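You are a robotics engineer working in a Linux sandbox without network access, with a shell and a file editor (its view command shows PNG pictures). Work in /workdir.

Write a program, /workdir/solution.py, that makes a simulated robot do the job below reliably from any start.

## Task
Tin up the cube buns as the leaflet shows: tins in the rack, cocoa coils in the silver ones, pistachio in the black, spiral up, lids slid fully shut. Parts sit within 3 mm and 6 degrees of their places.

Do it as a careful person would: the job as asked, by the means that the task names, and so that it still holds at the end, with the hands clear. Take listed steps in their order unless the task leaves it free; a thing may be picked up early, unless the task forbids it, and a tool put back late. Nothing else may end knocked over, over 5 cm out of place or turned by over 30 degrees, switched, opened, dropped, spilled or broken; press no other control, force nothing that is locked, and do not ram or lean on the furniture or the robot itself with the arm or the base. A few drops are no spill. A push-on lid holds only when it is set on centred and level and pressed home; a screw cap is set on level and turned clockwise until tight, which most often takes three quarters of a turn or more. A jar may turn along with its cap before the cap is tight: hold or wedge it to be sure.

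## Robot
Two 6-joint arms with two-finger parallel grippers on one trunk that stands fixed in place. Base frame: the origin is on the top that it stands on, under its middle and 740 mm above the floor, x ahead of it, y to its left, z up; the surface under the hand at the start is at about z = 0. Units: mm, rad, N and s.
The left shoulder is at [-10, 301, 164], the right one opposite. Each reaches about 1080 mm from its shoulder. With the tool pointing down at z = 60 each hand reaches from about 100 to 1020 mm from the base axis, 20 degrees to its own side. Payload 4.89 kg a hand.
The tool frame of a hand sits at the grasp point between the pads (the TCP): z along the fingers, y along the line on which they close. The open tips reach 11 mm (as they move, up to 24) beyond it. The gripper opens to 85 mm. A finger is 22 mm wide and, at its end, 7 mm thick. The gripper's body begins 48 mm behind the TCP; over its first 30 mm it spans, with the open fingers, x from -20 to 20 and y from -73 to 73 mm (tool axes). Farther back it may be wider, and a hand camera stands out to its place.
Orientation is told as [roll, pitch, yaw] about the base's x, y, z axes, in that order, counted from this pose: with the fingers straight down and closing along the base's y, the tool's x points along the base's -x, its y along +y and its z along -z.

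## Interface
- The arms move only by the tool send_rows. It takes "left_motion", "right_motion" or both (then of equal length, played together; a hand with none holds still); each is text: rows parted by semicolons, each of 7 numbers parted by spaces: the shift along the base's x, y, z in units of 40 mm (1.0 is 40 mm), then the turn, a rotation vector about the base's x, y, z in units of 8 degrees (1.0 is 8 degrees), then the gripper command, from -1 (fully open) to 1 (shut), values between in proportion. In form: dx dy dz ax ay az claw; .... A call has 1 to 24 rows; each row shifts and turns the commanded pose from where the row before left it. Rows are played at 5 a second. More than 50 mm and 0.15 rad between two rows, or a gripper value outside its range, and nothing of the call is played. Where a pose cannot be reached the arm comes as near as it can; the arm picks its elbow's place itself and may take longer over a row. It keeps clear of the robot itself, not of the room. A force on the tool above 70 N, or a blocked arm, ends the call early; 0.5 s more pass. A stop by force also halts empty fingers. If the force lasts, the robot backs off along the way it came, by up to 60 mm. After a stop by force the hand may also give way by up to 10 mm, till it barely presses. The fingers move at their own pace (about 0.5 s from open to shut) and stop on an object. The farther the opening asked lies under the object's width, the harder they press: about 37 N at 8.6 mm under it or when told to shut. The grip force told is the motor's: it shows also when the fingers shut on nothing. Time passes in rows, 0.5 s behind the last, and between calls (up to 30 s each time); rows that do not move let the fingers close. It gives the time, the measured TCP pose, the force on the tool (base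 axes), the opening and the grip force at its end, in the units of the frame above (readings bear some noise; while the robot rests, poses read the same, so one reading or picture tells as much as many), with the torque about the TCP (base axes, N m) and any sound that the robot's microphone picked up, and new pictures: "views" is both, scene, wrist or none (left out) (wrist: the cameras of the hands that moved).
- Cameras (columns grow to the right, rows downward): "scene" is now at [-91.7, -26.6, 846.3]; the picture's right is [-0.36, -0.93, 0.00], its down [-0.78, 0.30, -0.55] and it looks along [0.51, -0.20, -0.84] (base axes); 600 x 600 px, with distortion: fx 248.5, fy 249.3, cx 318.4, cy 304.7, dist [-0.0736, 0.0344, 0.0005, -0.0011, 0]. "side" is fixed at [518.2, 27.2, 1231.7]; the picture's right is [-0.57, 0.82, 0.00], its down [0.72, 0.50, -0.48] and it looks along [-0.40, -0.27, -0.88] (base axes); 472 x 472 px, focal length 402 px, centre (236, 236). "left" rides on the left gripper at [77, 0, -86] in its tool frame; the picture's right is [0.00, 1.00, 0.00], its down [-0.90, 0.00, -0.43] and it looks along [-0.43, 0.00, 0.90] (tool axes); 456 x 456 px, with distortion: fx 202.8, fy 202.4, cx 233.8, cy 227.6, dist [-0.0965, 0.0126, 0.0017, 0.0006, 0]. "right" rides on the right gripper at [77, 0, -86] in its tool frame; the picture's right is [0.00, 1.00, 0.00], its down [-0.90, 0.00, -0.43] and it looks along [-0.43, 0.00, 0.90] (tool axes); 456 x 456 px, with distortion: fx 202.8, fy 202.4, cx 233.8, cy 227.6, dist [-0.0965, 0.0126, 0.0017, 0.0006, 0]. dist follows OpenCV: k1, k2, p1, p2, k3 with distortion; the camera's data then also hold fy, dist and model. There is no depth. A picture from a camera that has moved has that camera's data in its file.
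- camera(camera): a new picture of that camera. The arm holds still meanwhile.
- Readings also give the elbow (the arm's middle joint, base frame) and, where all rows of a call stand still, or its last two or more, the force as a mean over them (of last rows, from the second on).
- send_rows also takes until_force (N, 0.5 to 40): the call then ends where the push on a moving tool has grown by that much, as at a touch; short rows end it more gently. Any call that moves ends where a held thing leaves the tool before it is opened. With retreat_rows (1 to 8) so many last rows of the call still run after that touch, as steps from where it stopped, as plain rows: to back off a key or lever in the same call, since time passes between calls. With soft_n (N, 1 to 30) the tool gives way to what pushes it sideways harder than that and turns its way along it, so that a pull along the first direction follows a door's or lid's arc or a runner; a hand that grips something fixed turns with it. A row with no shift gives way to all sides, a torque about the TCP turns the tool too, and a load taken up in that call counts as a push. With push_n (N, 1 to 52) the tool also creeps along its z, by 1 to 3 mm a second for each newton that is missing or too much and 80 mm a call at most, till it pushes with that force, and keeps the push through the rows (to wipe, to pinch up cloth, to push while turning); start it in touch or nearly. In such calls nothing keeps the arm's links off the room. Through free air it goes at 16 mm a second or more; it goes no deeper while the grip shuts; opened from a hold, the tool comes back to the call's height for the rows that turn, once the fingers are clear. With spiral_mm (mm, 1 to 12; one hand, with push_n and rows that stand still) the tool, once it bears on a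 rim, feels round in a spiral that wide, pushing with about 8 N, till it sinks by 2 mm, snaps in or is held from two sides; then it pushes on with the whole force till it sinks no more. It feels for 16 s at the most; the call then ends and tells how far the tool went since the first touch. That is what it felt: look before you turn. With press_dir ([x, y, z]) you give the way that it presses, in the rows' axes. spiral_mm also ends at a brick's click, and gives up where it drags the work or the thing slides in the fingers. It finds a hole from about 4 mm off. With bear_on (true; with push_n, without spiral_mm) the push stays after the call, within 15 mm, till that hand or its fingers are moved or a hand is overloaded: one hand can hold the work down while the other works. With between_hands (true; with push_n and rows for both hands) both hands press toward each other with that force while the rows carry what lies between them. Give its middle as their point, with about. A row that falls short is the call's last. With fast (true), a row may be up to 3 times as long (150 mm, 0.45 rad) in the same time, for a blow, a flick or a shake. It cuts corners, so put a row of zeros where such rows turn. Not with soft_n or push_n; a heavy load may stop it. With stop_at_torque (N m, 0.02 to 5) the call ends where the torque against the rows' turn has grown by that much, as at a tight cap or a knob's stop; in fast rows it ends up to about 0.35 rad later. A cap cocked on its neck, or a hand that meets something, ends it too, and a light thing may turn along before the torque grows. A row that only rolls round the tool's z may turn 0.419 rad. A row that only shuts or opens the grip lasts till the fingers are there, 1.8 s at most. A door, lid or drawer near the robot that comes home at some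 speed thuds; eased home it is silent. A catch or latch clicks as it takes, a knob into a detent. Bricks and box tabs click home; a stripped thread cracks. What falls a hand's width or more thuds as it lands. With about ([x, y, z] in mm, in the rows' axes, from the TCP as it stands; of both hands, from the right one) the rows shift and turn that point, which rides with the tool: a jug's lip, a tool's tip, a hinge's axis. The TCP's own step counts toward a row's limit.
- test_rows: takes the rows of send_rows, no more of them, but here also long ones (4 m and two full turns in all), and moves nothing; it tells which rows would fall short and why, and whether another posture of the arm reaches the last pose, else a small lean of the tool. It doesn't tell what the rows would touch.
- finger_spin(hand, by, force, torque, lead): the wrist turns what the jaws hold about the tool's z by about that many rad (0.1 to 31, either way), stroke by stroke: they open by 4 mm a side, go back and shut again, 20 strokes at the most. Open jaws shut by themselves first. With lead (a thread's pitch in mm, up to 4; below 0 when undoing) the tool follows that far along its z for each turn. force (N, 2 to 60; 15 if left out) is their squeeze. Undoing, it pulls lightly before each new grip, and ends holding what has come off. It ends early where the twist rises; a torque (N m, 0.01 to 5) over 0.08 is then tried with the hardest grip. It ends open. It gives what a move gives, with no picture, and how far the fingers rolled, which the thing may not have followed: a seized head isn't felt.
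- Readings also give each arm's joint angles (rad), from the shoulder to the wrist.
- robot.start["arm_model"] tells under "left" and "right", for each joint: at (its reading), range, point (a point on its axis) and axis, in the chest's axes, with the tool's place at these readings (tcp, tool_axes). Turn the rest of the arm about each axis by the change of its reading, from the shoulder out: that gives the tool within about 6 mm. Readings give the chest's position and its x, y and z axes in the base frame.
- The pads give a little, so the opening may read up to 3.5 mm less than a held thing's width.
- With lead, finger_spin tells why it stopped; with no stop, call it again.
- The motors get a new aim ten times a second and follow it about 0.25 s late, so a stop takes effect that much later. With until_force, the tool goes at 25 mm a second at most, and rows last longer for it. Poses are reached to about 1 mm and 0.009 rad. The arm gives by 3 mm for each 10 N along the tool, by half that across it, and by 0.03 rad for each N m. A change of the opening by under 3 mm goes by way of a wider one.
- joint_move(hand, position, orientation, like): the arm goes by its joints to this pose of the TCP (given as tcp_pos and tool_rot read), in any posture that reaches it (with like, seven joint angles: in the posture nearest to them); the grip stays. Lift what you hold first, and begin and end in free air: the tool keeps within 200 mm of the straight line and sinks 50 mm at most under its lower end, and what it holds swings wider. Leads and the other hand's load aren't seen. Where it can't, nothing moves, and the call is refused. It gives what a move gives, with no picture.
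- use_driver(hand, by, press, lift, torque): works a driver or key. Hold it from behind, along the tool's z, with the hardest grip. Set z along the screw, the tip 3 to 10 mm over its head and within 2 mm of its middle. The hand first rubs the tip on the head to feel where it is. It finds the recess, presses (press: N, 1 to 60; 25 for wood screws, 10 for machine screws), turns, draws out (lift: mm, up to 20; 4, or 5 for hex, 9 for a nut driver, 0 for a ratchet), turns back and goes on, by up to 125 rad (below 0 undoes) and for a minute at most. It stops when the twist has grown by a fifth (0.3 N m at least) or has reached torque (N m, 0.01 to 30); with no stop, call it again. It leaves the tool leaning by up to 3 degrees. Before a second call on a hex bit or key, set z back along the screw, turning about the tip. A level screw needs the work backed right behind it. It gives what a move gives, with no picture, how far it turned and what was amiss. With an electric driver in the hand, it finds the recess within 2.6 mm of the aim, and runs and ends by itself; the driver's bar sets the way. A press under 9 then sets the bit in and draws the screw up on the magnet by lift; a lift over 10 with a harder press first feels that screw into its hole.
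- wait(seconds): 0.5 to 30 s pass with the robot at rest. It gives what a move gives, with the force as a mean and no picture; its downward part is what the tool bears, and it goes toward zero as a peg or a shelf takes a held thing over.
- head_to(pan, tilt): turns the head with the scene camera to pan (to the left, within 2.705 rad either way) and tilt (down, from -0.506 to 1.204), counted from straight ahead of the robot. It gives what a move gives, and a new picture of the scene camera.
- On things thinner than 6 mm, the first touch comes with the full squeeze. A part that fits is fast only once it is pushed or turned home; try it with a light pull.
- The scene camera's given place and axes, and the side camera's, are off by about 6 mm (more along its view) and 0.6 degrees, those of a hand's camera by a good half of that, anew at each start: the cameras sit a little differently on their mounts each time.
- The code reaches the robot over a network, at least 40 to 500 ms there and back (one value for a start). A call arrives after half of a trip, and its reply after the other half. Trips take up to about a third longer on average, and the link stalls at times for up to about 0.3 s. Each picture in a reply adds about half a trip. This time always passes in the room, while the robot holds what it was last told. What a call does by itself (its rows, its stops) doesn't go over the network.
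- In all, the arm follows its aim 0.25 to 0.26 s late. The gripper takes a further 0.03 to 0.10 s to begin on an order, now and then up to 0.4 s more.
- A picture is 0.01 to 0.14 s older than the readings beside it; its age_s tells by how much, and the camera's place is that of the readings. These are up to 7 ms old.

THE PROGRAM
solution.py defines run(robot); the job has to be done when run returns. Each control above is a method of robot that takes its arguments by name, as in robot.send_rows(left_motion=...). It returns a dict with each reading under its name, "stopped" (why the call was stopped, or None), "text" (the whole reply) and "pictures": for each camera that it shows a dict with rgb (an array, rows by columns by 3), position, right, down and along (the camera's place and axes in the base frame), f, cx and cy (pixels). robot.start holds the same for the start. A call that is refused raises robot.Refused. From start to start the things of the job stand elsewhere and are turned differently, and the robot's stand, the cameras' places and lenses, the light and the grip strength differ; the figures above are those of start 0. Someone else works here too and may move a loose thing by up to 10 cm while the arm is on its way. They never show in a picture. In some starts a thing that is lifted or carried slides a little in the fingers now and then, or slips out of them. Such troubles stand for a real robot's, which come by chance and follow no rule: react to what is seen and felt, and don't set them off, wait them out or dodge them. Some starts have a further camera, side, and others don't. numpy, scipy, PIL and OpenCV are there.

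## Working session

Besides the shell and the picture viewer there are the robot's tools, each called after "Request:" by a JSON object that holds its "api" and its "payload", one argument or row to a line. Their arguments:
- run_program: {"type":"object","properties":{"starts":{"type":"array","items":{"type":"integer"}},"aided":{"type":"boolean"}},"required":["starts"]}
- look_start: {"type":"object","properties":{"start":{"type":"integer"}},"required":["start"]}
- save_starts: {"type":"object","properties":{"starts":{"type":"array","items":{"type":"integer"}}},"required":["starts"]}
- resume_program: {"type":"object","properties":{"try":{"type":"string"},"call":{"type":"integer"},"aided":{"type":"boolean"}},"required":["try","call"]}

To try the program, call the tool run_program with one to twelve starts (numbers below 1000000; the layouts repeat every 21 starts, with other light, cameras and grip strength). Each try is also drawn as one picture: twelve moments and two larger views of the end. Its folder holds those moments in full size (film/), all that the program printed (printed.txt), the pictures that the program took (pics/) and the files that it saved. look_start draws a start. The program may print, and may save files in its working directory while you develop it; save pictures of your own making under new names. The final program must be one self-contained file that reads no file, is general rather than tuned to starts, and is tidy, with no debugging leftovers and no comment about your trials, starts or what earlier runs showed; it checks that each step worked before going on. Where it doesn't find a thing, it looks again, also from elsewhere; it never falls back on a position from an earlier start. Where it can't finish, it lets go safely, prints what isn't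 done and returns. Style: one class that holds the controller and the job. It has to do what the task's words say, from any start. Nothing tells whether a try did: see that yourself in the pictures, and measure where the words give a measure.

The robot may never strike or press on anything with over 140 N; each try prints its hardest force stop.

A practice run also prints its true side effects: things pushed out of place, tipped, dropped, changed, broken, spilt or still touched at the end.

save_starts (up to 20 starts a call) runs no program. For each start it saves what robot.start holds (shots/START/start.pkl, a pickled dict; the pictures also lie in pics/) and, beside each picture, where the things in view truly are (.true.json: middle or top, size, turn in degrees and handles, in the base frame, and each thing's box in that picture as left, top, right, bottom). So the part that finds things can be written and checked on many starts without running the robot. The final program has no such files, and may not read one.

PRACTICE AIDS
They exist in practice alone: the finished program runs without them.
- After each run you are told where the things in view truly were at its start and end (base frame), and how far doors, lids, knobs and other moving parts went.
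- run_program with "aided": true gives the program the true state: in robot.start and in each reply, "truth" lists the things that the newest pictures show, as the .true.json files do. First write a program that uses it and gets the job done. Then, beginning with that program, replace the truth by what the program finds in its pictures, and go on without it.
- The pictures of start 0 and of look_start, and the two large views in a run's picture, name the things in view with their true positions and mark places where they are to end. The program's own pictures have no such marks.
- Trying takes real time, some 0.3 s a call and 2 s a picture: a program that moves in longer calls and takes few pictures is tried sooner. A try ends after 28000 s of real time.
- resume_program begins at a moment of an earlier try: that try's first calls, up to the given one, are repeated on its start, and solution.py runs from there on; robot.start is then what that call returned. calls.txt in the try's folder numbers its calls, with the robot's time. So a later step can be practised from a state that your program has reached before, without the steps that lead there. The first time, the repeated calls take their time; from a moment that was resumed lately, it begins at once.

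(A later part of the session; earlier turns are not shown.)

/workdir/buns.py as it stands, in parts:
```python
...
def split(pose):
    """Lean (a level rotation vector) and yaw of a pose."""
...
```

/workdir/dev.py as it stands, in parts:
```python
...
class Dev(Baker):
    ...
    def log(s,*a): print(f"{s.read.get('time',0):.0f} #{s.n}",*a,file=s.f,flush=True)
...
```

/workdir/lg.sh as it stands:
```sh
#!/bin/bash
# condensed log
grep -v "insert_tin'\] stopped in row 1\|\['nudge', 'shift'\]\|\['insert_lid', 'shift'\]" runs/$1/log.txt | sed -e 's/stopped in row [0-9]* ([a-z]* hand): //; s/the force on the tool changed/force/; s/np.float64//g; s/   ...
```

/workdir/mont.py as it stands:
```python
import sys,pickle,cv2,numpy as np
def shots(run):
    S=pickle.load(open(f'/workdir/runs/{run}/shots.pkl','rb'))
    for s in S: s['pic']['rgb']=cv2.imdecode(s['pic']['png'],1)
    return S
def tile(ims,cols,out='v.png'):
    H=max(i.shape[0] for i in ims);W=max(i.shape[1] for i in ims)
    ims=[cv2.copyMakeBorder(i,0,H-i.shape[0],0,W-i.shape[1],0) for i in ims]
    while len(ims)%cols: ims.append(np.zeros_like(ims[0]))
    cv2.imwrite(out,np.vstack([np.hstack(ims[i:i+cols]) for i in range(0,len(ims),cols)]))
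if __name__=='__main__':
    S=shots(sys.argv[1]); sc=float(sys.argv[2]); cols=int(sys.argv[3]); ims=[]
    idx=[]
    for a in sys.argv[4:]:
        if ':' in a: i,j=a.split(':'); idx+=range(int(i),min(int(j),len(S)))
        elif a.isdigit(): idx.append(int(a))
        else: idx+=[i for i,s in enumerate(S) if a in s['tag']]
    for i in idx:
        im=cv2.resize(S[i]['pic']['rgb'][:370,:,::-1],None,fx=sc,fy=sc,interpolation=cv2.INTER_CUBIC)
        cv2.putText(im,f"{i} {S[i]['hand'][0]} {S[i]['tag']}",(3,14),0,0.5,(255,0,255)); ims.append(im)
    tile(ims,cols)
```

```bash
cd /workdir; ./lg.sh 024_start88 175 | sed -n '5,95p'
```

```text
147 #28 PLAN tin (260.7,196.5,0.0 y98 t0) -> 0 right lean 0/0 w 56 cost 15 
169 #30 inspect 0.97 0.87 (260.7,196.4,0.0 y98 t0) [ 0. -0.1 0. ] ERR[-0.3 0.4 -0. ] tilt0
180 #30 CHAOS drop tin near [287.4 90.9 129.6]
180 #30 BACK OUT holding False the held thing left the tool
182 #30 SEEK tin [287.4 90.9 129.6]
194 #34 discover tin [] 
194 #34 discover tin ['(287.4,91.3,29.3 y90 t0) s0 q0.94 l-0.7 ERR[0.4 0.3 0.3] tilt0'] 
194 #34 truth [([287.0, 91.0, 57.0], 0), ([427.0, 231.0, 28.0], 0)]
194 #34 PLAN tin (287.4,91.3,29.3 y90 t0) -> 0 right lean 0/0 w 56 cost 15 
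222 #36 inspect 0.84 0.82 (287.1,91.2,29.3 y90 t0) [-0.3 -0.1 -0. ] ERR[0.1 0.2 0.3] tilt0
232 #37 hold q0.71 [ 0.6 0.9 -1.2] [-0. -0.3 0.1] w 56.0 rack q1.02 [-0. 0.] ERR[-0.5 -0.3 0.4] tilt0 
246 #39 verify tin True q-1.00 [-1.1 0.5 0. ] [0. 0. 0.1] rack q0.97 [-0.2 0. ] ERR[0.7 1.6 0. ] tilt0
246 #39 PLAN tin (426.8,230.9,0.0 y102 t0) -> 1 right lean 0/0 w 56 cost 15 
253 #41 inspect 0.74 0.74 (426.8,231.0,0.0 y102 t0) [-0. 0.1 0. ] ERR[-0.2 -0. 0. ] tilt0
265 #41 CHAOS drop tin near [236. -11.4 130.2]
265 #41 BACK OUT holding False the held thing left the tool
267 #41 SEEK tin [236. -11.4 130.2]
278 #45 discover tin [] 
278 #45 discover tin ['(236.9,-11.4,29.6 y91 t0) s1 q0.96 l-1.9 ERR[-0.1 0.6 0.6] tilt0'] 
278 #45 truth [([261.0, 82.0, 31.0], 0), ([237.0, -12.0, 57.0], 0)]
278 #45 PLAN tin (236.9,-11.4,29.6 y91 t0) -> 1 right lean 0/0 w 56 cost 15 
302 #47 inspect 0.82 0.74 (236.7,-11.3,29.5 y91 t0) [-0.2 0.1 -0. ] ERR[-0.3 0.7 0.5] tilt0
313 #47 CHAOS drop tin near [269.4 -4. 131.4]
313 #47 BACK OUT holding False the held thing left the tool
315 #47 SEEK tin [269.4 -4. 131.4]
327 #51 discover tin [] 
327 #51 discover tin [] 
372 #58 discover tin ['(83.0,-608.1,33.1 y-87 t85) s1 q0.79 l-0.2 ERR[-177. -630. -6.5] tilt33'] 
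372 #58 truth [([261.0, 82.0, 31.0], 0), ([260.0, -6.0, 42.0], 33)]
372 #58 PLAN tin (305.7,324.0,0.0 y3 t0) -> 2 right lean 0/0 w 56 cost 16 
384 #60 inspect 1.01 0.94 (305.8,324.3,0.0 y3 t0) [0.1 0.3 0. ] ERR[-0.2 0.3 0. ] tilt0
396 #61 hold q0.74 [-1.8 1. 0.1] [ 0.1 -1.5 0.1] w 55.9 rack q0.10 [0. 0.] ERR[-0.5 -0.5 0.9] tilt2 
396 #61 BACK OUT holding True the rack has moved
407 #61 stop ['back_out', 'put_down'] force [306.4 324.6 53. ] F [ 0.9 -1.2 -0.3] w 55.9 []
411 #61 REGAIN RACK
454 #72 rack (235.3,-187.6,0.0 y-88 t0) 0.45 ERR[ 0.3 -0.6 0. ] tilt0
454 #72 SEEK tin [306.2 323.7 102.3]
470 #76 discover tin ['(307.8,325.2,0.0 y3 t0) s0 q1.00 l-0.3 ERR[-0.2 0.2 -0. ] tilt0'] 
470 #76 truth [([170.0, 313.0, 28.0], 0), ([308.0, 325.0, 28.0], 0)]
470 #76 PLAN tin (307.8,325.2,0.0 y3 t0) -> 2 right lean 0/0 w 56 cost 29 
487 #78 inspect 1.04 0.98 (308.1,324.8,0.0 y3 t0) [ 0.2 -0.3 0. ] ERR[ 0.1 -0.2 0. ] tilt0
501 #79 hold q0.69 [0. 0.3 0.4] [ 0. -0. -0.] w 55.9 rack q0.23 [0. 0.] ERR[-0.8 -0. -0.4] tilt0 
501 #79 BACK OUT holding True the rack has moved
512 #79 stop ['back_out', 'put_down'] force [307.7 323.6 52.4] F [ 0. -0.6 0.4] w 55.9 []
516 #79 REGAIN RACK
562 #90 rack (223.1,-201.2,0.0 y-86 t0) 0.45 ERR[ 0.1 -0.2 0. ] tilt0
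562 #90 SEEK tin [308.1 323.2 103.4]
578 #94 discover tin ['(307.9,324.0,0.0 y3 t0) s0 q1.00 l-0.3 ERR[-0.1 1. 0. ] tilt0'] 
578 #94 truth [([170.0, 313.0, 28.0], 0), ([308.0, 323.0, 28.0], 0)]
578 #94 PLAN tin (307.9,324.0,0.0 y3 t0) -> 2 right lean 15/15 w 56 cost 31 
589 #96 inspect 0.93 0.84 (308.0,323.8,0.0 y3 t0) [ 0. -0.1 0. ] ERR[-0. 0.8 -0. ] tilt0
602 #97 hold q0.70 [0. 0.3 0.3] [ 0. 0.4 -0. ] w 55.9 rack q0.14 [ 0. -0.] ERR[-0.3 0.1 1.4] tilt0 
602 #97 BACK OUT holding True the rack has moved
613 #97 stop ['back_out', 'put_down'] force [309.8 323.4 55.3] F [0. 0.4 0.5] w 55.9 []
617 #97 REGAIN RACK
659 #107 rack (217.1,-342.3,0.0 y-84 t0) 0.45 ERR[ 0.1 -0.3 0. ] tilt0
659 #107 SEEK tin [309.9 324.2 106.3]
682 #111 discover tin ['(306.7,323.6,0.0 y3 t0) s0 q0.96 l-0.0 ERR[-0.3 0.6 0. ] tilt0'] 
682 #111 truth [([170.0, 313.0, 28.0], 0), ([307.0, 323.0, 28.0], 0)]
682 #111 PLAN tin (306.7,323.6,0.0 y3 t0) -> 2 right lean 15/15 w 64 cost 117 
700 #113 inspect 1.03 1.02 (306.9,323.7,0.0 y3 t0) [0.2 0.1 0. ] ERR[-0.1 0.7 0. ] tilt0
713 #114 hold q0.78 [ 0.6 0.7 -0.7] [-0.1 0.2 0. ] w 63.6 rack q0.78 [0. 0.] ERR[0.3 1. 0.4] tilt0 
728 #116 verify tin True q-1.00 [0.5 0.6 0. ] [0. 0. 0.1] rack q0.75 [ 0.2 -0.3] ERR[0.2 0. 0. ] tilt0
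728 #116 PLAN tin (169.4,313.2,0.0 y75 t0) -> 1 right lean 0/0 w 2 cost 137 
757 #118 inspect 0.95 0.83 (169.3,312.9,0.0 y75 t0) [-0.1 -0.3 0. ] ERR[-0.7 -0.1 -0. ] tilt0
771 #119 hold q0.73 [ 0.5 -0.3 -1.3] [-0. 0.1 0.2] w 3.3 rack q0.28 [0. 0.] ERR[-0.5 -0.1 1. ] tilt1 
771 #119 BACK OUT holding True the rack has moved
782 #119 stop ['back_out', 'put_down'] force [194.6 305. 60.4] F [ 0.3 -1.3 -0.3] w 2.7 []
786 #119 REGAIN RACK
825 #128 rack (212.9,-395.1,0.0 y-84 t0) 0.45 ERR[-0.1 0.9 0. ] tilt0
825 #128 SEEK tin [195.5 304.7 109.8]
843 #132 discover tin ['(168.6,311.5,0.0 y75 t0) s1 q0.97 l-2.2 ERR[-0.4 0.5 -0. ] tilt0'] 
843 #132 truth [([169.0, 311.0, 28.0], 0)]
843 #132 PLAN tin (168.6,311.5,0.0 y75 t0) -> 3 right lean 15/15 w 2 cost 153 
880 #134 inspect 0.88 0.78 (168.6,311.4,0.0 y75 t0) [-0. -0.2 0. ] ERR[-0.4 0.4 -0. ] tilt0
894 #135 hold q0.81 [-1.6 0. -0.7] [-0. -0.4 -0. ] w 2.8 rack q0.53 [0.8 1.9] ERR[-0.2 0.1 0.4] tilt0 
904 #136 hold q0.87 [-1.4 0. -0.8] [ 0. -0.5 0. ] w 2.8 rack q0.62 [-0. 0.] ERR[-0.2 -0.3 0.6] tilt0 
912 #137 hold q0.86 [-1. -0.3 -0.8] [ 0. -0.3 0. ] w 2.8 rack q0.54 [0. 0.] ERR[-0.5 0. 0.4] tilt0 
920 #137 BACK OUT holding True the tin does not go into its pocket
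932 #137 stop ['back_out', 'put_down'] force [194.3 301. 61.8] F [0. 0.7 0.1] w 2.8 []
936 #137 SEEK tin [195.6 302.9 111.5]
947 #141 discover tin ['(170.0,312.6,0.0 y74 t0) s1 q0.89 l-2.3 ERR[-0. -0.4 -0. ] tilt0'] 
947 #141 truth [([170.0, 313.0, 28.0], 0)]
947 #141 PLAN tin (170.0,312.6,0.0 y74 t0) -> 1 right lean 45/45 w 56 cost 149 
984 #143 inspect 0.82 0.85 (169.7,312.4,0.0 y74 t0) [-0.3 -0.3 0. ] ERR[-0.3 -0.6 -0. ] tilt0
999 #144 hold q0.90 [ 0.8 -0.7 0.1] [0.2 0.4 0.2] w 55.8 rack q0.61 [-1.2 -1.6] ERR[-0.8 1.8 -0.1] tilt0 
1003 #144 stop ['insert_tin', 'settle'] force [ 217.9 -341.6 117.6] F [ 0. 0.3 -1.8] w 55.8 []
1005 #145 hold q0.14 [ 1.3 -0.1 -1.3] [-0. 2.7 0. ] w 55.8 ERR[ -0.2 1.5 -19.9] tilt1 
1005 #145 BACK OUT holding True the part has slipped
1024 #145 SEEK tin [166.6 304.8 96.8]
1037 #149 discover tin ['(170.4,308.3,0.0 y71 t0) s1 q0.94 l-2.2 ERR[0.4 0.3 0. ] tilt0'] 
```

```bash
cd /workdir; for s in 85 91 95; do echo "== $s"; ./lg.sh 024_start$s 150 | tail -n +5 | grep -v "inspect 0\|inspect 1\|hold q\|verify \|content \|BACK OUT holding False the held\|discover [a-z]* \[\]\|nudge\|SEEK" | head -${N:-62}; done
```

```text
== 85
132 #28 PLAN tin (131.8,154.3,0.0 y92 t0) -> 0 right lean 0/0 w 56 cost 16 
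164 #30 CHAOS drop tin near [280.6 176.3 131.6]
175 #34 discover tin ['(280.7,176.1,29.4 y90 t0) s0 q0.98 l-0.6 ERR[-0.3 0.1 0.4] tilt0'] 
175 #34 truth [([281.0, 176.0, 57.0], 0), ([394.0, 263.0, 28.0], 0)]
175 #34 PLAN tin (280.7,176.1,29.4 y90 t0) -> 0 right lean 0/0 w 56 cost 15 
211 #36 CHAOS drop tin path [260.6 182.6 132. ]
223 #40 discover tin ['(280.0,175.5,29.4 y90 t0) s0 q0.97 l-0.5 ERR[-0. -0.5 0.4] tilt0'] 
223 #40 truth [([280.0, 176.0, 57.0], 0), ([394.0, 263.0, 28.0], 0)]
223 #40 PLAN tin (280.0,175.5,29.4 y90 t0) -> 0 right lean 0/0 w 56 cost 15 
252 #42 CHAOS drop tin path [261.8 182.2 132.1]
263 #46 discover tin ['(279.0,176.1,29.4 y90 t0) s0 q0.96 l-0.5 ERR[0. 0.1 0.4] tilt0'] 
263 #46 truth [([279.0, 176.0, 57.0], 0), ([394.0, 263.0, 28.0], 0)]
263 #46 PLAN tin (279.0,176.1,29.4 y90 t0) -> 0 right lean 0/0 w 56 cost 15 
306 #51 PLAN tin (393.9,263.0,0.0 y161 t0) -> 2 right lean 0/0 w 56 cost 20 
338 #56 PLAN tin (425.2,361.1,0.0 y149 t0) -> 1 right lean 0/0 w 56 cost 24 
370 #61 PLAN tin (285.7,429.6,0.0 y168 t0) -> 3 right lean 0/0 w 56 cost 46 
400 #66 PLAN coil (427.9,118.6,5.3 y0 t15) -> 2 right lean 15/0 w 42 cost 1 
420 #68 CHAOS drop coil path [261.4 9. 121. ]
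439 #74 CONTENT ASKEW 0 q-1.00 [0. 0.] ERR[ 3.1 -0.5 -7.3] tilt90 tin ERR[0.1 0.5 0. ] tilt0
453 #76 CONTENT ASKEW 0 q-1.00 [0. 0.] ERR[ 3.3 -0.6 -7.3] tilt90 tin ERR[0.3 0.4 0. ] tilt0
466 #78 CONTENT ASKEW 0 q-1.00 [ 0. -0.] ERR[ 3.3 -0.4 -7.3] tilt90 tin ERR[0.3 0.6 0. ] tilt0
466 #78 BED 2 True {2}
466 #78 truth [([375.0, -58.0, 22.0], 0), ([257.0, 8.0, 28.0], 90), ([394.0, 10.0, 22.0], 0)]
490 #80 POUR (228.5,-440.1,98.3 y120 t125) right lean 45/80 cost 147
542 #83 BACK OUT holding True the tin does not go into its pocket
546 #83 stop ['back_out', 'put_down'] force [261.1 -3.3 75.9] F [ 0.4 0.1 -0.3] w 56.1 []
547 #83 stop ['back_out', 'put_down'] force [261.3 -3.3 75.9] F [ 0. -0.3 0.1] w 56.1 []
648 #101 discover tin ['(-79.6,-471.3,41.1 y-23 t88) s0 q0.65 l-0.4 ERR[-315.7 -400.8 11.3] tilt0'] 
648 #101 truth [([262.0, 182.0, 31.0], 0), ([262.0, -81.0, 31.0], 0), ([261.0, 3.0, 41.0], 30), ([261.0, 95.0, 31.0], 0)]
674 #105 discover coil ['(180.6,-671.3,19.3 y88 t92) s0 q0.70 l-1.0 ERR[-213.7 218.2 -2.2] tilt90'] 
674 #105 truth []
674 #105 NO PLAN tin
688 #109 discover tin ['(389.9,-79.8,56.2 y-82 t92) s0 q0.70 l-0.0 ERR[99.9 1.2 24.3] tilt0'] 
688 #109 truth [([262.0, 182.0, 31.0], 0), ([262.0, -81.0, 31.0], 0), ([261.0, 3.0, 41.0], 30), ([261.0, 95.0, 31.0], 0)]
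688 #109 PLAN tin (389.9,-79.8,56.2 y-82 t92) -> (355.6,-243.1,11.6 y61 t17) left lean 39/39 w 60 cost 66 
717 #111 INSPECT FAILED 0.61 0.61 (390.9,-76.4,56.1 y-82 t90) [ 0.9 3.4 -0.1] ERR[100.9 4.6 24.9] tilt0
783 #122 discover tin ['(-81.2,-479.6,32.4 y-23 t88) s0 q0.70 l-0.5 ERR[-317.1 -408.7 2.2] tilt0'] 
783 #122 truth [([262.0, -81.0, 31.0], 0), ([261.0, 3.0, 41.0], 30), ([261.0, 95.0, 31.0], 0)]
783 #122 NO PLAN tin
855 #133 discover tin ['(-82.1,-482.0,36.3 y-26 t88) s0 q0.67 l-0.4 ERR[-318.1 -411.1 6.3] tilt0'] 
855 #133 truth [([262.0, 182.0, 31.0], 0), ([262.0, -81.0, 31.0], 0), ([261.0, 3.0, 41.0], 30), ([261.0, 95.0, 31.0], 0)]
855 #133 NO PLAN tin
929 #144 discover tin ['(-81.0,-477.2,32.3 y-21 t88) s0 q0.66 l-0.5 ERR[-317. -406.5 2.1] tilt0'] 
929 #144 truth [([262.0, 182.0, 31.0], 0), ([262.0, -81.0, 31.0], 0), ([261.0, 3.0, 41.0], 30), ([261.0, 95.0, 31.0], 0)]
929 #144 PLAN coil (461.2,-13.7,0.0 y0 t0) -> 3 left lean 0/0 w 42 cost 0 
959 #146 CHAOS drop coil path [334. -52.1 119.9]
971 #150 discover coil ['(299.0,41.1,22.7 y90 t91) s1 q0.79 l-0.0 ERR[-0.3 1.1 1.4] tilt90'] 
971 #150 truth [([375.0, -59.0, 22.0], 0), ([313.0, 40.0, 21.0], 90), ([394.0, 10.0, 22.0], 0)]
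971 #150 PLAN coil (394.0,10.9,8.9 y0 t0) -> 3 left lean 0/0 w 42 cost 2 
1003 #156 discover coil ['(382.6,3.9,8.8 y-0 t0) s1 q0.94 l-0.1 ERR[-0.4 0.9 0.5] tilt0'] 
1003 #156 truth [([375.0, -59.0, 22.0], 0), ([313.0, 40.0, 21.0], 90), ([383.0, 3.0, 22.0], 0)]
1003 #156 PLAN coil (375.3,-57.2,8.2 y-0 t0) -> 0 left lean 0/0 w 42 cost 3 
1053 #163 PLAN coil (382.6,3.9,8.8 y-0 t0) -> 3 left lean 0/0 w 42 cost 0 
1099 #170 PLAN coil (299.0,41.1,22.7 y90 t91) -> (458.2,-12.0,5.4 y60 t15) left lean 38/38 w 42 cost 29 
1126 #172 stop ['carry_out', 'put_down'] force [452.4 -8.8 31.9] F [ 0.1 0.3 -0.4] w 42.4 []
1142 #176 discover coil ['(465.2,-13.0,0.0 y0 t0) s1 q0.77 l-0.2 ERR[ 0.2 0. -0.3] tilt0'] 
1142 #176 truth [([465.0, -13.0, 14.0], 0)]
1142 #176 PLAN coil (465.2,-13.0,0.0 y0 t0) -> 1 left lean 0/0 w 42 cost 2 
1162 #178 CHAOS drop coil near [285.4 94.1 118. ]
1179 #184 CONTENT ASKEW 1 q-1.00 [-0. 0.] ERR[-11.3 -0.3 -7.3] tilt90 tin ERR[-0.3 0.7 0. ] tilt0
1193 #186 CONTENT ASKEW 1 q-1.00 [ 0. -0.] ERR[-11.2 -0. -7.3] tilt90 tin ERR[-0.2 1. 0. ] tilt0
1206 #188 CONTENT ASKEW 1 q-1.00 [0. 0.] ERR[-11.3 -0.2 -7.3] tilt90 tin ERR[-0.3 0.8 0. ] tilt0
== 91
129 #28 PLAN tin (449.0,281.8,0.0 y176 t0) -> 1 right lean 0/0 w 56 cost 15 
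174 #33 PLAN tin (361.2,410.1,0.0 y138 t0) -> 3 right lean 0/0 w 56 cost 31 
203 #38 PLAN tin (189.8,396.4,0.0 y150 t0) -> 0 right lean 15/15 w 56 cost 95 
261 #43 PLAN tin (92.0,287.1,0.0 y50 t0) -> 2 right lean 0/0 w 2 cost 124 
290 #48 PLAN coil (438.1,-148.5,0.0 y-0 t0) -> 0 right lean 0/0 w 42 cost 0 
310 #50 CHAOS drop coil near [260.1 198.9 119.3]
326 #56 CONTENT ASKEW 0 q-1.00 [0. 0.] ERR[ 0.5 -10.8 -7.3] tilt90 tin ERR[-0.5 0.2 0. ] tilt0
339 #58 CONTENT ASKEW 0 q-1.00 [0. 0.] ERR[ -2.3 -10.9 -7.3] tilt90 tin ERR[-0.3 0.1 0. ] tilt0
352 #60 CONTENT ASKEW 0 q-1.00 [-0. 0.] ERR[ -2.3 -10.6 -7.3] tilt90 tin ERR[-0.3 -0.6 0. ] tilt0
352 #60 BED 0 True {0}
352 #60 truth [([263.0, 193.0, 28.0], 90)]
368 #62 INSPECT FAILED 0.61 0.53 (261.0,182.2,2.5 y-90 t0) [ 0.3 -0.3 -0.5] ERR[ 0. -0.8 -0.5] tilt0
379 #66 discover tin ['(260.6,182.4,3.7 y-90 t0) s0 q0.95 l-0.8 ERR[-0.4 -0.6 0.7] tilt0'] 
379 #66 truth [([260.0, 5.0, 31.0], 0), ([261.0, 183.0, 31.0], 0), ([262.0, 94.0, 31.0], 0)]
403 #72 BED 3 False set()
407 #74 BED 2 False set()
411 #76 BED 1 False set()
474 #90 truth []
474 #90 PLAN tin (260.6,182.4,3.7 y-90 t0) -> 0 left lean 0/0 w 56 cost 28 
493 #92 CHAOS drop tin near [262.2 148.7 131.7]
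544 #103 discover tin ['(-77.4,-472.9,37.6 y-21 t87) s0 q0.68 l-0.4 ERR[-312.4 -401.3 7.9] tilt0'] 
544 #103 truth [([260.0, 5.0, 31.0], 0), ([262.0, 181.0, 33.0], 86), ([262.0, 94.0, 31.0], 0)]
544 #103 NO PLAN tin
600 #114 discover tin ['(-77.5,-475.2,35.3 y-21 t87) s0 q0.69 l-0.4 ERR[-312.5 -403.3 5.5] tilt0'] 
600 #114 truth [([260.0, 5.0, 31.0], 0), ([261.0, -82.0, 31.0], 0), ([262.0, 181.0, 33.0], 86), ([262.0, 94.0, 31.0], 0)]
600 #114 NO PLAN tin
657 #125 discover tin ['(-77.6,-473.7,36.6 y-19 t87) s0 q0.68 l-0.4 ERR[-312.7 -402.1 7.1] tilt0'] 
657 #125 truth [([260.0, 5.0, 31.0], 0), ([261.0, -82.0, 31.0], 0), ([262.0, 181.0, 33.0], 86), ([262.0, 94.0, 31.0], 0)]
657 #125 NO PLAN tin
718 #136 discover tin ['(-82.7,-483.3,31.7 y-26 t87) s0 q0.65 l-0.3 ERR[-317.9 -412.2 2.3] tilt0'] 
718 #136 truth [([260.0, 5.0, 31.0], 0), ([261.0, -82.0, 31.0], 0), ([262.0, 181.0, 33.0], 86), ([262.0, 94.0, 31.0], 0)]
718 #136 PLAN coil (444.4,105.6,0.0 y-1 t0) -> 3 left lean 0/0 w 42 cost 1 
747 #138 CHAOS drop coil near [287.9 -80. 120. ]
757 #142 discover coil ['(306.3,-188.1,21.8 y94 t91) s1 q0.74 l-0.0 '] 
763 #144 BED 3 False set()
767 #146 BED 2 False set()
771 #148 BED 1 False set()
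837 #162 truth [([320.0, -187.0, 21.0], 90), ([350.0, -48.0, 22.0], 0), ([143.0, -83.0, 14.0], 0)]
837 #162 PLAN coil (142.8,-83.2,0.0 y2 t0) -> 1 right lean 0/0 w 42 cost 1 
858 #164 CHAOS drop coil near [269.6 96.9 118.5]
875 #170 BED 1 False set()
879 #172 BED 2 False set()
883 #174 BED 3 False set()
950 #188 truth [([265.0, 187.0, 22.0], 4), ([350.0, -48.0, 22.0], 0), ([273.0, 94.0, 28.0], 90)]
950 #188 PLAN coil (344.2,-51.2,7.8 y-0 t0) -> 2 left lean 0/0 w 42 cost 2 
1002 #195 PLAN coil (306.3,-188.1,21.8 y94 t91) -> (436.2,-145.6,5.4 y34 t15) left lean 38/38 w 42 cost 66 
1028 #197 stop ['carry_out', 'put_down'] force [ 432.5 -140.2 29.7] F [0.2 0.3 0.7] w 42.3 []
1041 #201 discover coil ['(436.7,-148.7,0.0 y0 t0) s1 q0.75 l-0.3 '] 
1048 #203 BED 3 False set()
1056 #207 CONTENT ASKEW 1 q-1.00 [0. 0.] ERR[-10.9 0.1 -7.3] tilt90 tin ERR[0.1 0.1 0. ] tilt0
1070 #209 CONTENT ASKEW 1 q-1.00 [-0. 0.] ERR[-10.9 -0.4 -7.3] tilt90 tin ERR[ 0.1 -0.4 0. ] tilt0
1082 #211 CONTENT ASKEW 1 q-1.00 [ 0. -0.] ERR[-10.7 -0.3 -7.3] tilt90 tin ERR[ 0.3 -0.3 0. ] tilt0
1082 #211 BED 1 True {1}
1150 #225 truth [([436.0, -149.0, 14.0], 0)]
1186 #227 POUR (123.5,75.1,98.3 y-120 t125) right lean 45/80 cost 147
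1230 #236 BED 1 False set()
1237 #240 BED 3 False set()
1271 #247 discover coil ['(148.7,383.0,20.6 y104 t88) s1 q0.60 l0.1 '] 
1308 #254 truth [([264.0, 187.0, 22.0], 4), ([260.0, 5.0, 21.0], 0)]
1308 #254 PLAN coil (436.7,-148.7,0.0 y0 t0) -> 3 left lean 0/0 w 42 cost 1 
1358 #259 NO PLAN coil
1381 #267 BED 1 False set()
== 95
138 #28 PLAN tin (329.8,332.1,0.0 y153 t0) -> 0 right lean 0/0 w 56 cost 16 
165 #30 stop ['grasp', 'settle'] force [329.9 332.1 71.5] F [-1.4 -1. 1.9] w 70.3 []
165 #30 BACK OUT holding False force by as much as was asked; the commanded pose now lies on the row's line, as far along as the tool got
178 #34 discover tin ['(391.5,363.6,0.0 y151 t0) s0 q0.98 l-0.7 ERR[-0.5 -0.4 0. ] tilt0'] 
178 #34 truth [([392.0, 364.0, 28.0], 0)]
178 #34 PLAN tin (138.8,164.4,0.0 y154 t0) -> 1 right lean 0/0 w 56 cost 16 
204 #36 CHAOS drop tin near [264.9 102.4 131.5]
259 #47 discover tin ['(-75.7,460.3,38.5 y20 t90) s1 q0.76 l-0.6 ERR[-121.3 182.8 10.5] tilt0'] 
259 #47 truth [([264.0, 97.0, 42.0], 39)]
259 #47 PLAN tin (391.5,363.6,0.0 y151 t0) -> 2 right lean 0/0 w 56 cost 20 
286 #49 CHAOS drop tin near [260.6 -9.1 129.7]
298 #53 discover tin ['(245.2,-18.5,56.3 y-54 t90) s0 q0.71 l-0.3 ERR[-0.9 0.5 -0.9] tilt90'] 
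298 #53 truth [([262.0, -42.0, 57.0], 90), ([255.0, 52.0, 56.0], 122)]
298 #53 PLAN tin (245.2,-18.5,56.3 y-54 t90) -> (306.2,-388.8,9.0 y155 t15) right lean 38/38 w 56 cost 25 
344 #55 stop ['carry_out', 'put_down'] force [ 306.3 -387.7 46.2] F [-0.3 0. -0.2] w 56.1 []
359 #59 discover tin ['(300.3,-385.7,0.0 y156 t0) s0 q1.02 l-0.5 ERR[-0.7 0.3 0. ] tilt0'] 
359 #59 truth [([301.0, -386.0, 28.0], 0)]
359 #59 PLAN tin (300.3,-385.7,0.0 y156 t0) -> 0 right lean 15/15 w 56 cost 29 
382 #61 CHAOS drop tin path [272.9 36.6 138.2]
394 #65 discover tin ['(376.7,-22.6,64.2 y73 t178) s0 q0.64 l0.0 ERR[ 1.1 -0.1 0.2] tilt90'] 
394 #65 truth [([375.0, -22.0, 36.0], 90), ([230.0, 31.0, 48.0], 148)]
394 #65 PLAN tin (71.9,286.9,0.0 y69 t0) -> 0 right lean 15/15 w 56 cost 91 
431 #70 PLAN tin (184.0,477.4,0.0 y125 t0) -> 1 right lean 30/30 w 2 cost 153 
495 #76 PLAN tin (376.7,-22.6,64.2 y73 t178) -> (349.3,312.0,33.4 y-45 t91) right lean 36/54 w 56 cost 102 
525 #78 stop ['carry_out', 'put_down'] force [337.4 324.8 42.2] F [ 0.1 -0.7 0.7] w 56.0 []
541 #82 discover tin ['(331.4,330.4,58.5 y148 t176) s0 q0.66 l0.0 ERR[0.4 0.6 0.6] tilt86'] 
541 #82 truth [([263.0, 183.0, 31.0], 0), ([333.0, 330.0, 30.0], 86)]
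541 #82 PLAN tin (331.4,330.4,58.5 y148 t176) -> (384.6,420.9,36.3 y46 t93) right lean 45/45 w 56 cost 114 
602 #88 discover tin ['(399.3,636.0,66.1 y88 t178) s0 q0.70 l0.0 ERR[ -5.7 195. 10.1] tilt180'] 
602 #88 truth [([406.0, 441.0, 28.0], 180)]
629 #88 PLAN tin (399.3,636.0,66.1 y88 t178) -> (429.2,454.1,33.0 y-148 t90) left lean 45/45 w 56 cost 117 
635 #90 INSPECT FAILED 0.32 0.32 (395.6,631.4,66.5 y159 t170) [-3.7 -4.6 0.4] ERR[ -6.3 193. 11. ] tilt180
648 #94 discover tin ['(404.9,439.3,56.3 y-128 t179) s0 q0.63 l0.0 ERR[-1.1 -1. 0.3] tilt180'] 
648 #94 truth [([406.0, 441.0, 28.0], 180)]
648 #94 PLAN tin (404.9,439.3,56.3 y-128 t179) -> (397.3,413.1,33.6 y75 t91) left lean 45/45 w 56 cost 94 
684 #96 stop ['carry_out', 'put_down'] force [403.1 429.9 38.4] F [ 0.1 -0.2 1.4] w 55.9 []
741 #107 discover tin ['(-76.9,-468.9,34.5 y-18 t89) s0 q0.82 l-0.6 ERR[-243.6 -512.4 3.8] tilt83'] 
741 #107 truth [([405.0, 436.0, 28.0], 90)]
741 #107 NO PLAN tin
762 #111 discover tin ['(164.4,32.4,29.3 y2 t82) s1 q0.83 l-1.5 '] 
816 #118 discover tin ['(-76.1,-466.4,38.0 y-17 t89) s0 q0.82 l-0.6 ERR[-242.7 -509.9 7.3] tilt83'] 
816 #118 truth [([263.0, 183.0, 31.0], 0), ([263.0, 95.0, 31.0], 0), ([193.0, 34.0, 31.0], 83)]
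816 #118 PLAN tin (164.4,32.4,29.3 y2 t82) -> (363.1,-198.4,8.6 y-118 t15) left lean 27/40 w 56 cost 36 
851 #120 stop ['carry_out', 'put_down'] force [ 364.3 -197.4 44.7] F [0.5 0.2 0.1] w 55.8 []
866 #124 discover tin ['(360.0,-205.1,0.0 y63 t0) s1 q0.95 l-1.8 ERR[-0. -0.1 0. ] tilt0'] 
866 #124 truth [([360.0, -205.0, 28.0], 0)]
866 #124 PLAN tin (360.0,-205.1,0.0 y63 t0) -> 3 left lean 0/0 w 56 cost 16 
901 #129 NO PLAN tin
968 #140 discover tin ['(-78.2,-472.7,36.9 y-23 t89) s0 q0.79 l-0.6 ERR[-317.9 -400.3 6.5] tilt0'] 
968 #140 truth [([263.0, 183.0, 31.0], 0), ([263.0, 95.0, 31.0], 0), ([266.0, -82.0, 31.0], 0)]
968 #140 NO PLAN tin
1040 #151 discover tin ['(-78.1,-473.6,36.0 y-17 t89) s0 q0.80 l-0.6 ERR[-317.8 -401.1 5.5] tilt0'] 
1040 #151 truth [([263.0, 183.0, 31.0], 0), ([263.0, 95.0, 31.0], 0), ([266.0, -82.0, 31.0], 0)]
1040 #151 PLAN coil (421.8,105.9,8.4 y-0 t0) -> 3 left lean 0/0 w 42 cost 0 
1069 #153 CHAOS drop coil path [292.2 -49.3 120. ]
1081 #157 discover coil ['(323.3,-77.1,32.6 y162 t170) s1 q0.71 l0.1 ERR[-0.4 -0.5 1.1] tilt166'] 
1081 #157 truth [([326.0, -77.0, 18.0], 166), ([438.0, -150.0, 14.0], 0)]
1081 #157 PLAN coil (437.4,-150.7,0.0 y-0 t0) -> 3 left lean 0/0 w 42 cost 1 
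1118 #162 PLAN coil (348.5,-304.4,0.0 y-0 t0) -> 0 left lean 0/0 w 42 cost 1 
1139 #164 CHAOS drop coil near [258.7 172.3 119.3]
1158 #170 CONTENT ASKEW 0 q-1.00 [0. 0.] ERR[-1.1 -5.1 -7.3] tilt90 tin ERR[-0.1 -0.1 0. ] tilt0
1173 #172 CONTENT ASKEW 0 q-1.00 [0. 0.] ERR[ 3. -5.2 -7.3] tilt90 tin ERR[ 0. -0.2 0. ] tilt0
```

```bash
cd /workdir; cat > t38.py <<'EOF'
import glob,re,sys,numpy as np
n=0
for f in sorted(sum([glob.glob(f'runs/{r}_*/log.txt') for r in sys.argv[1:]],[])):
    L=open(f).read(); n+=1; m=re.search(r'rack \(([-\d.]+),([-\d.]+)',L)
    if not m: continue
    r=np.array(m.groups(),float); kind=''
    ls=L.split('\n')
    for i,l in enumerate(ls):
        m=re.search(r'PLAN (\w+)',l)
        if m: kind=m.group(1)
        m=re.search(r"stop (\[.*?\]) .*held thing left.*?\[([-\d. ]+)\]",l)
        if m:
            p=np.array(m.group(2).split(),float); d=np.hypot(p[0]-r[0]-9,max(0,abs(p[1]-r[1])-132))
            t=next((x for x in ls[i:] if 'discover' in x and '[]' not in x),'')
            print(f.split('/')[1],kind,m.group(1),'to rack %.0f z %.0f'%(d,p[2]),re.findall(r'tilt\d+',t))
print(n,'runs')
EOF
python t38.py 014 015 016 017 018 019 020 023;  python off.py 024_start91 0.9 3 96:103
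```

```text
017_start0 tin ['grasp', 'go'] to rack 146 z 124 ['tilt0']
017_start0 lid ['insert_lid', 'travel'] to rack 202 z 130 ['tilt0']
018_start26 tin ['insert_tin', 'travel'] to rack 131 z 124 ['tilt0']
018_start26 lid ['insert_lid', 'travel'] to rack 211 z 134 ['tilt0']
018_start28 lid ['insert_lid', 'travel'] to rack 237 z 133 ['tilt0']
018_start36 coil ['insert_coil', 'travel'] to rack 106 z 112 ['tilt0']
020_start23 lid ['grasp', 'go'] to rack 154 z 113 ['tilt0']
023_start64 lid ['hover', 'travel'] to rack 64 z 138 []
023_start66 coil ['hover', 'travel'] to rack 12 z 120 ['tilt0']
023_start66 lid ['grasp', 'go'] to rack 160 z 140 ['tilt0']
023_start68 lid ['hover', 'travel'] to rack 225 z 143 []
023_start69 lid ['grasp', 'go'] to rack 199 z 141 ['tilt0']
023_start72 tin ['insert_tin', 'settle'] to rack 0 z 103 ['tilt0']
023_start73 coil ['grasp', 'go'] to rack 317 z 118 ['tilt0']
023_start73 coil ['hover', 'travel'] to rack 5 z 121 ['tilt0']
50 runs
```

View /workdir/v.png

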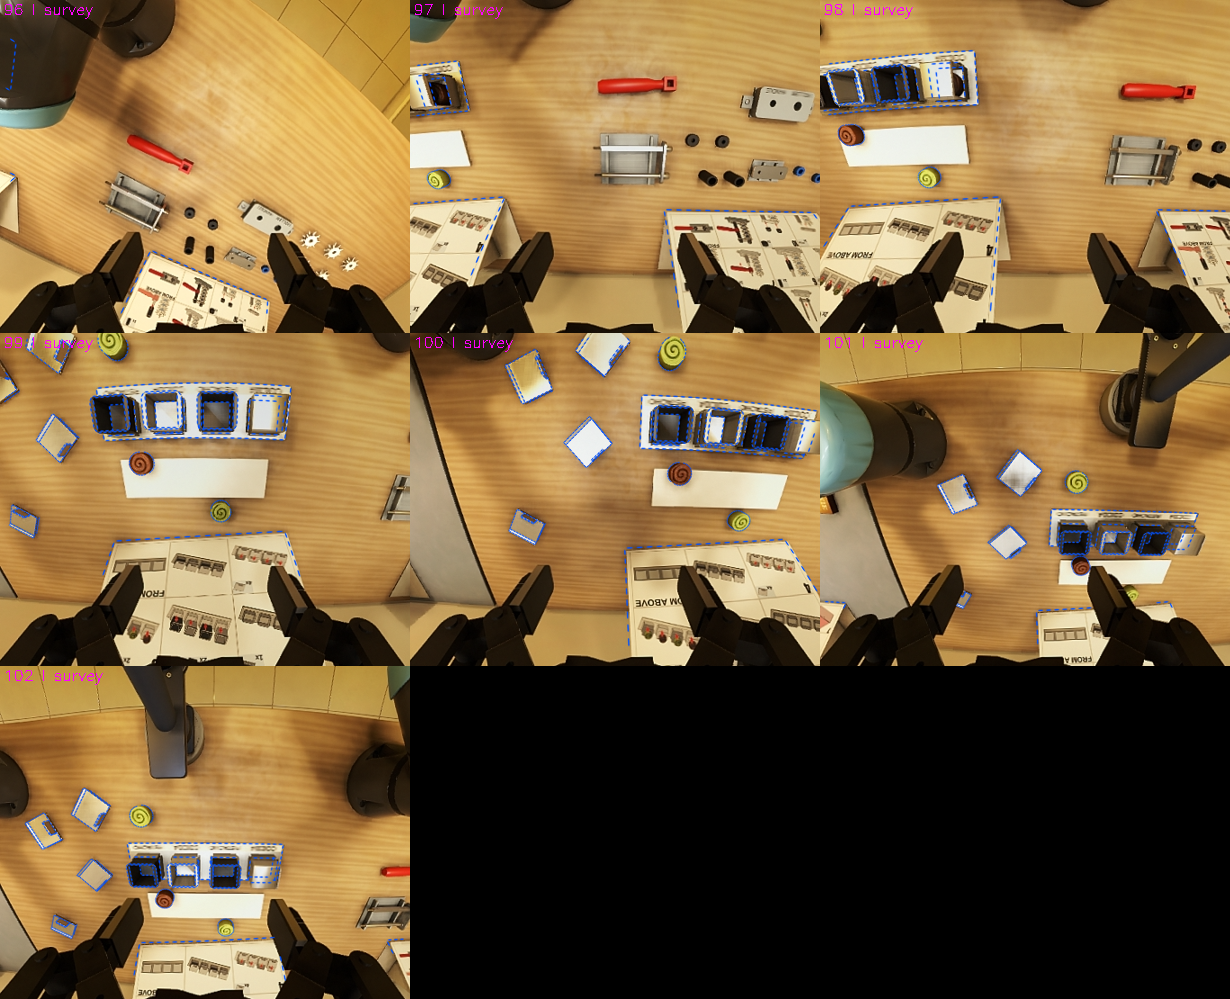

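```bash
cd /workdir; ls; wc -l buns.py dev.py chaos.py; cat solution.py
```

```text
__pycache__
a.txt
aided.py
b.txt
buns.py
cal.pkl
cal0.npy
cal0r.npy
chaos.py
dev.py
devlib.py
dims.py
e1.py
e2.py
e3.py
e4.py
e5.py
ed.py
heldcoils.pkl
hyp0.pkl
hyp1.pkl
insp.pkl
job.py
lay1.png
lay2.png
layouts.py
lg.sh
lidholds.pkl
mkseek.py
mont.py
motion.py
off.py
old
p1.py
pics
res.py
runs
seeks.pkl
shots
show.py
sight.py
solution.py
spiral_c.npy
spiral_p.npy
start0
t1.py
t10.py
t11.py
t12.py
t13.py
t14.py
t15.py
t16.py
t17.py
t18.py
t19.py
t2.py
t20.py
t21.py
t22.py
t23.py
t24.py
t25.py
t26.py
t27.py
t28.py
t29.py
t3.py
t30.py
t31.py
t32.py
t33.py
t34.py
t35.py
t36.py
t37.py
t38.py
t4.py
t5.py
t6.py
t7.py
t8.py
t9.py
tab.py
v.png
v2.png
v3.png
vis.py
 1355 buns.py
   90 dev.py
   29 chaos.py
 1474 total
import sys; sys.path.insert(0,'/workdir')
from chaos import Chaos
def run(robot):
    Chaos.MODE=['near','near','path']; Chaos.PROB=0.7; Chaos.PER=3
    Chaos(robot).work()
```

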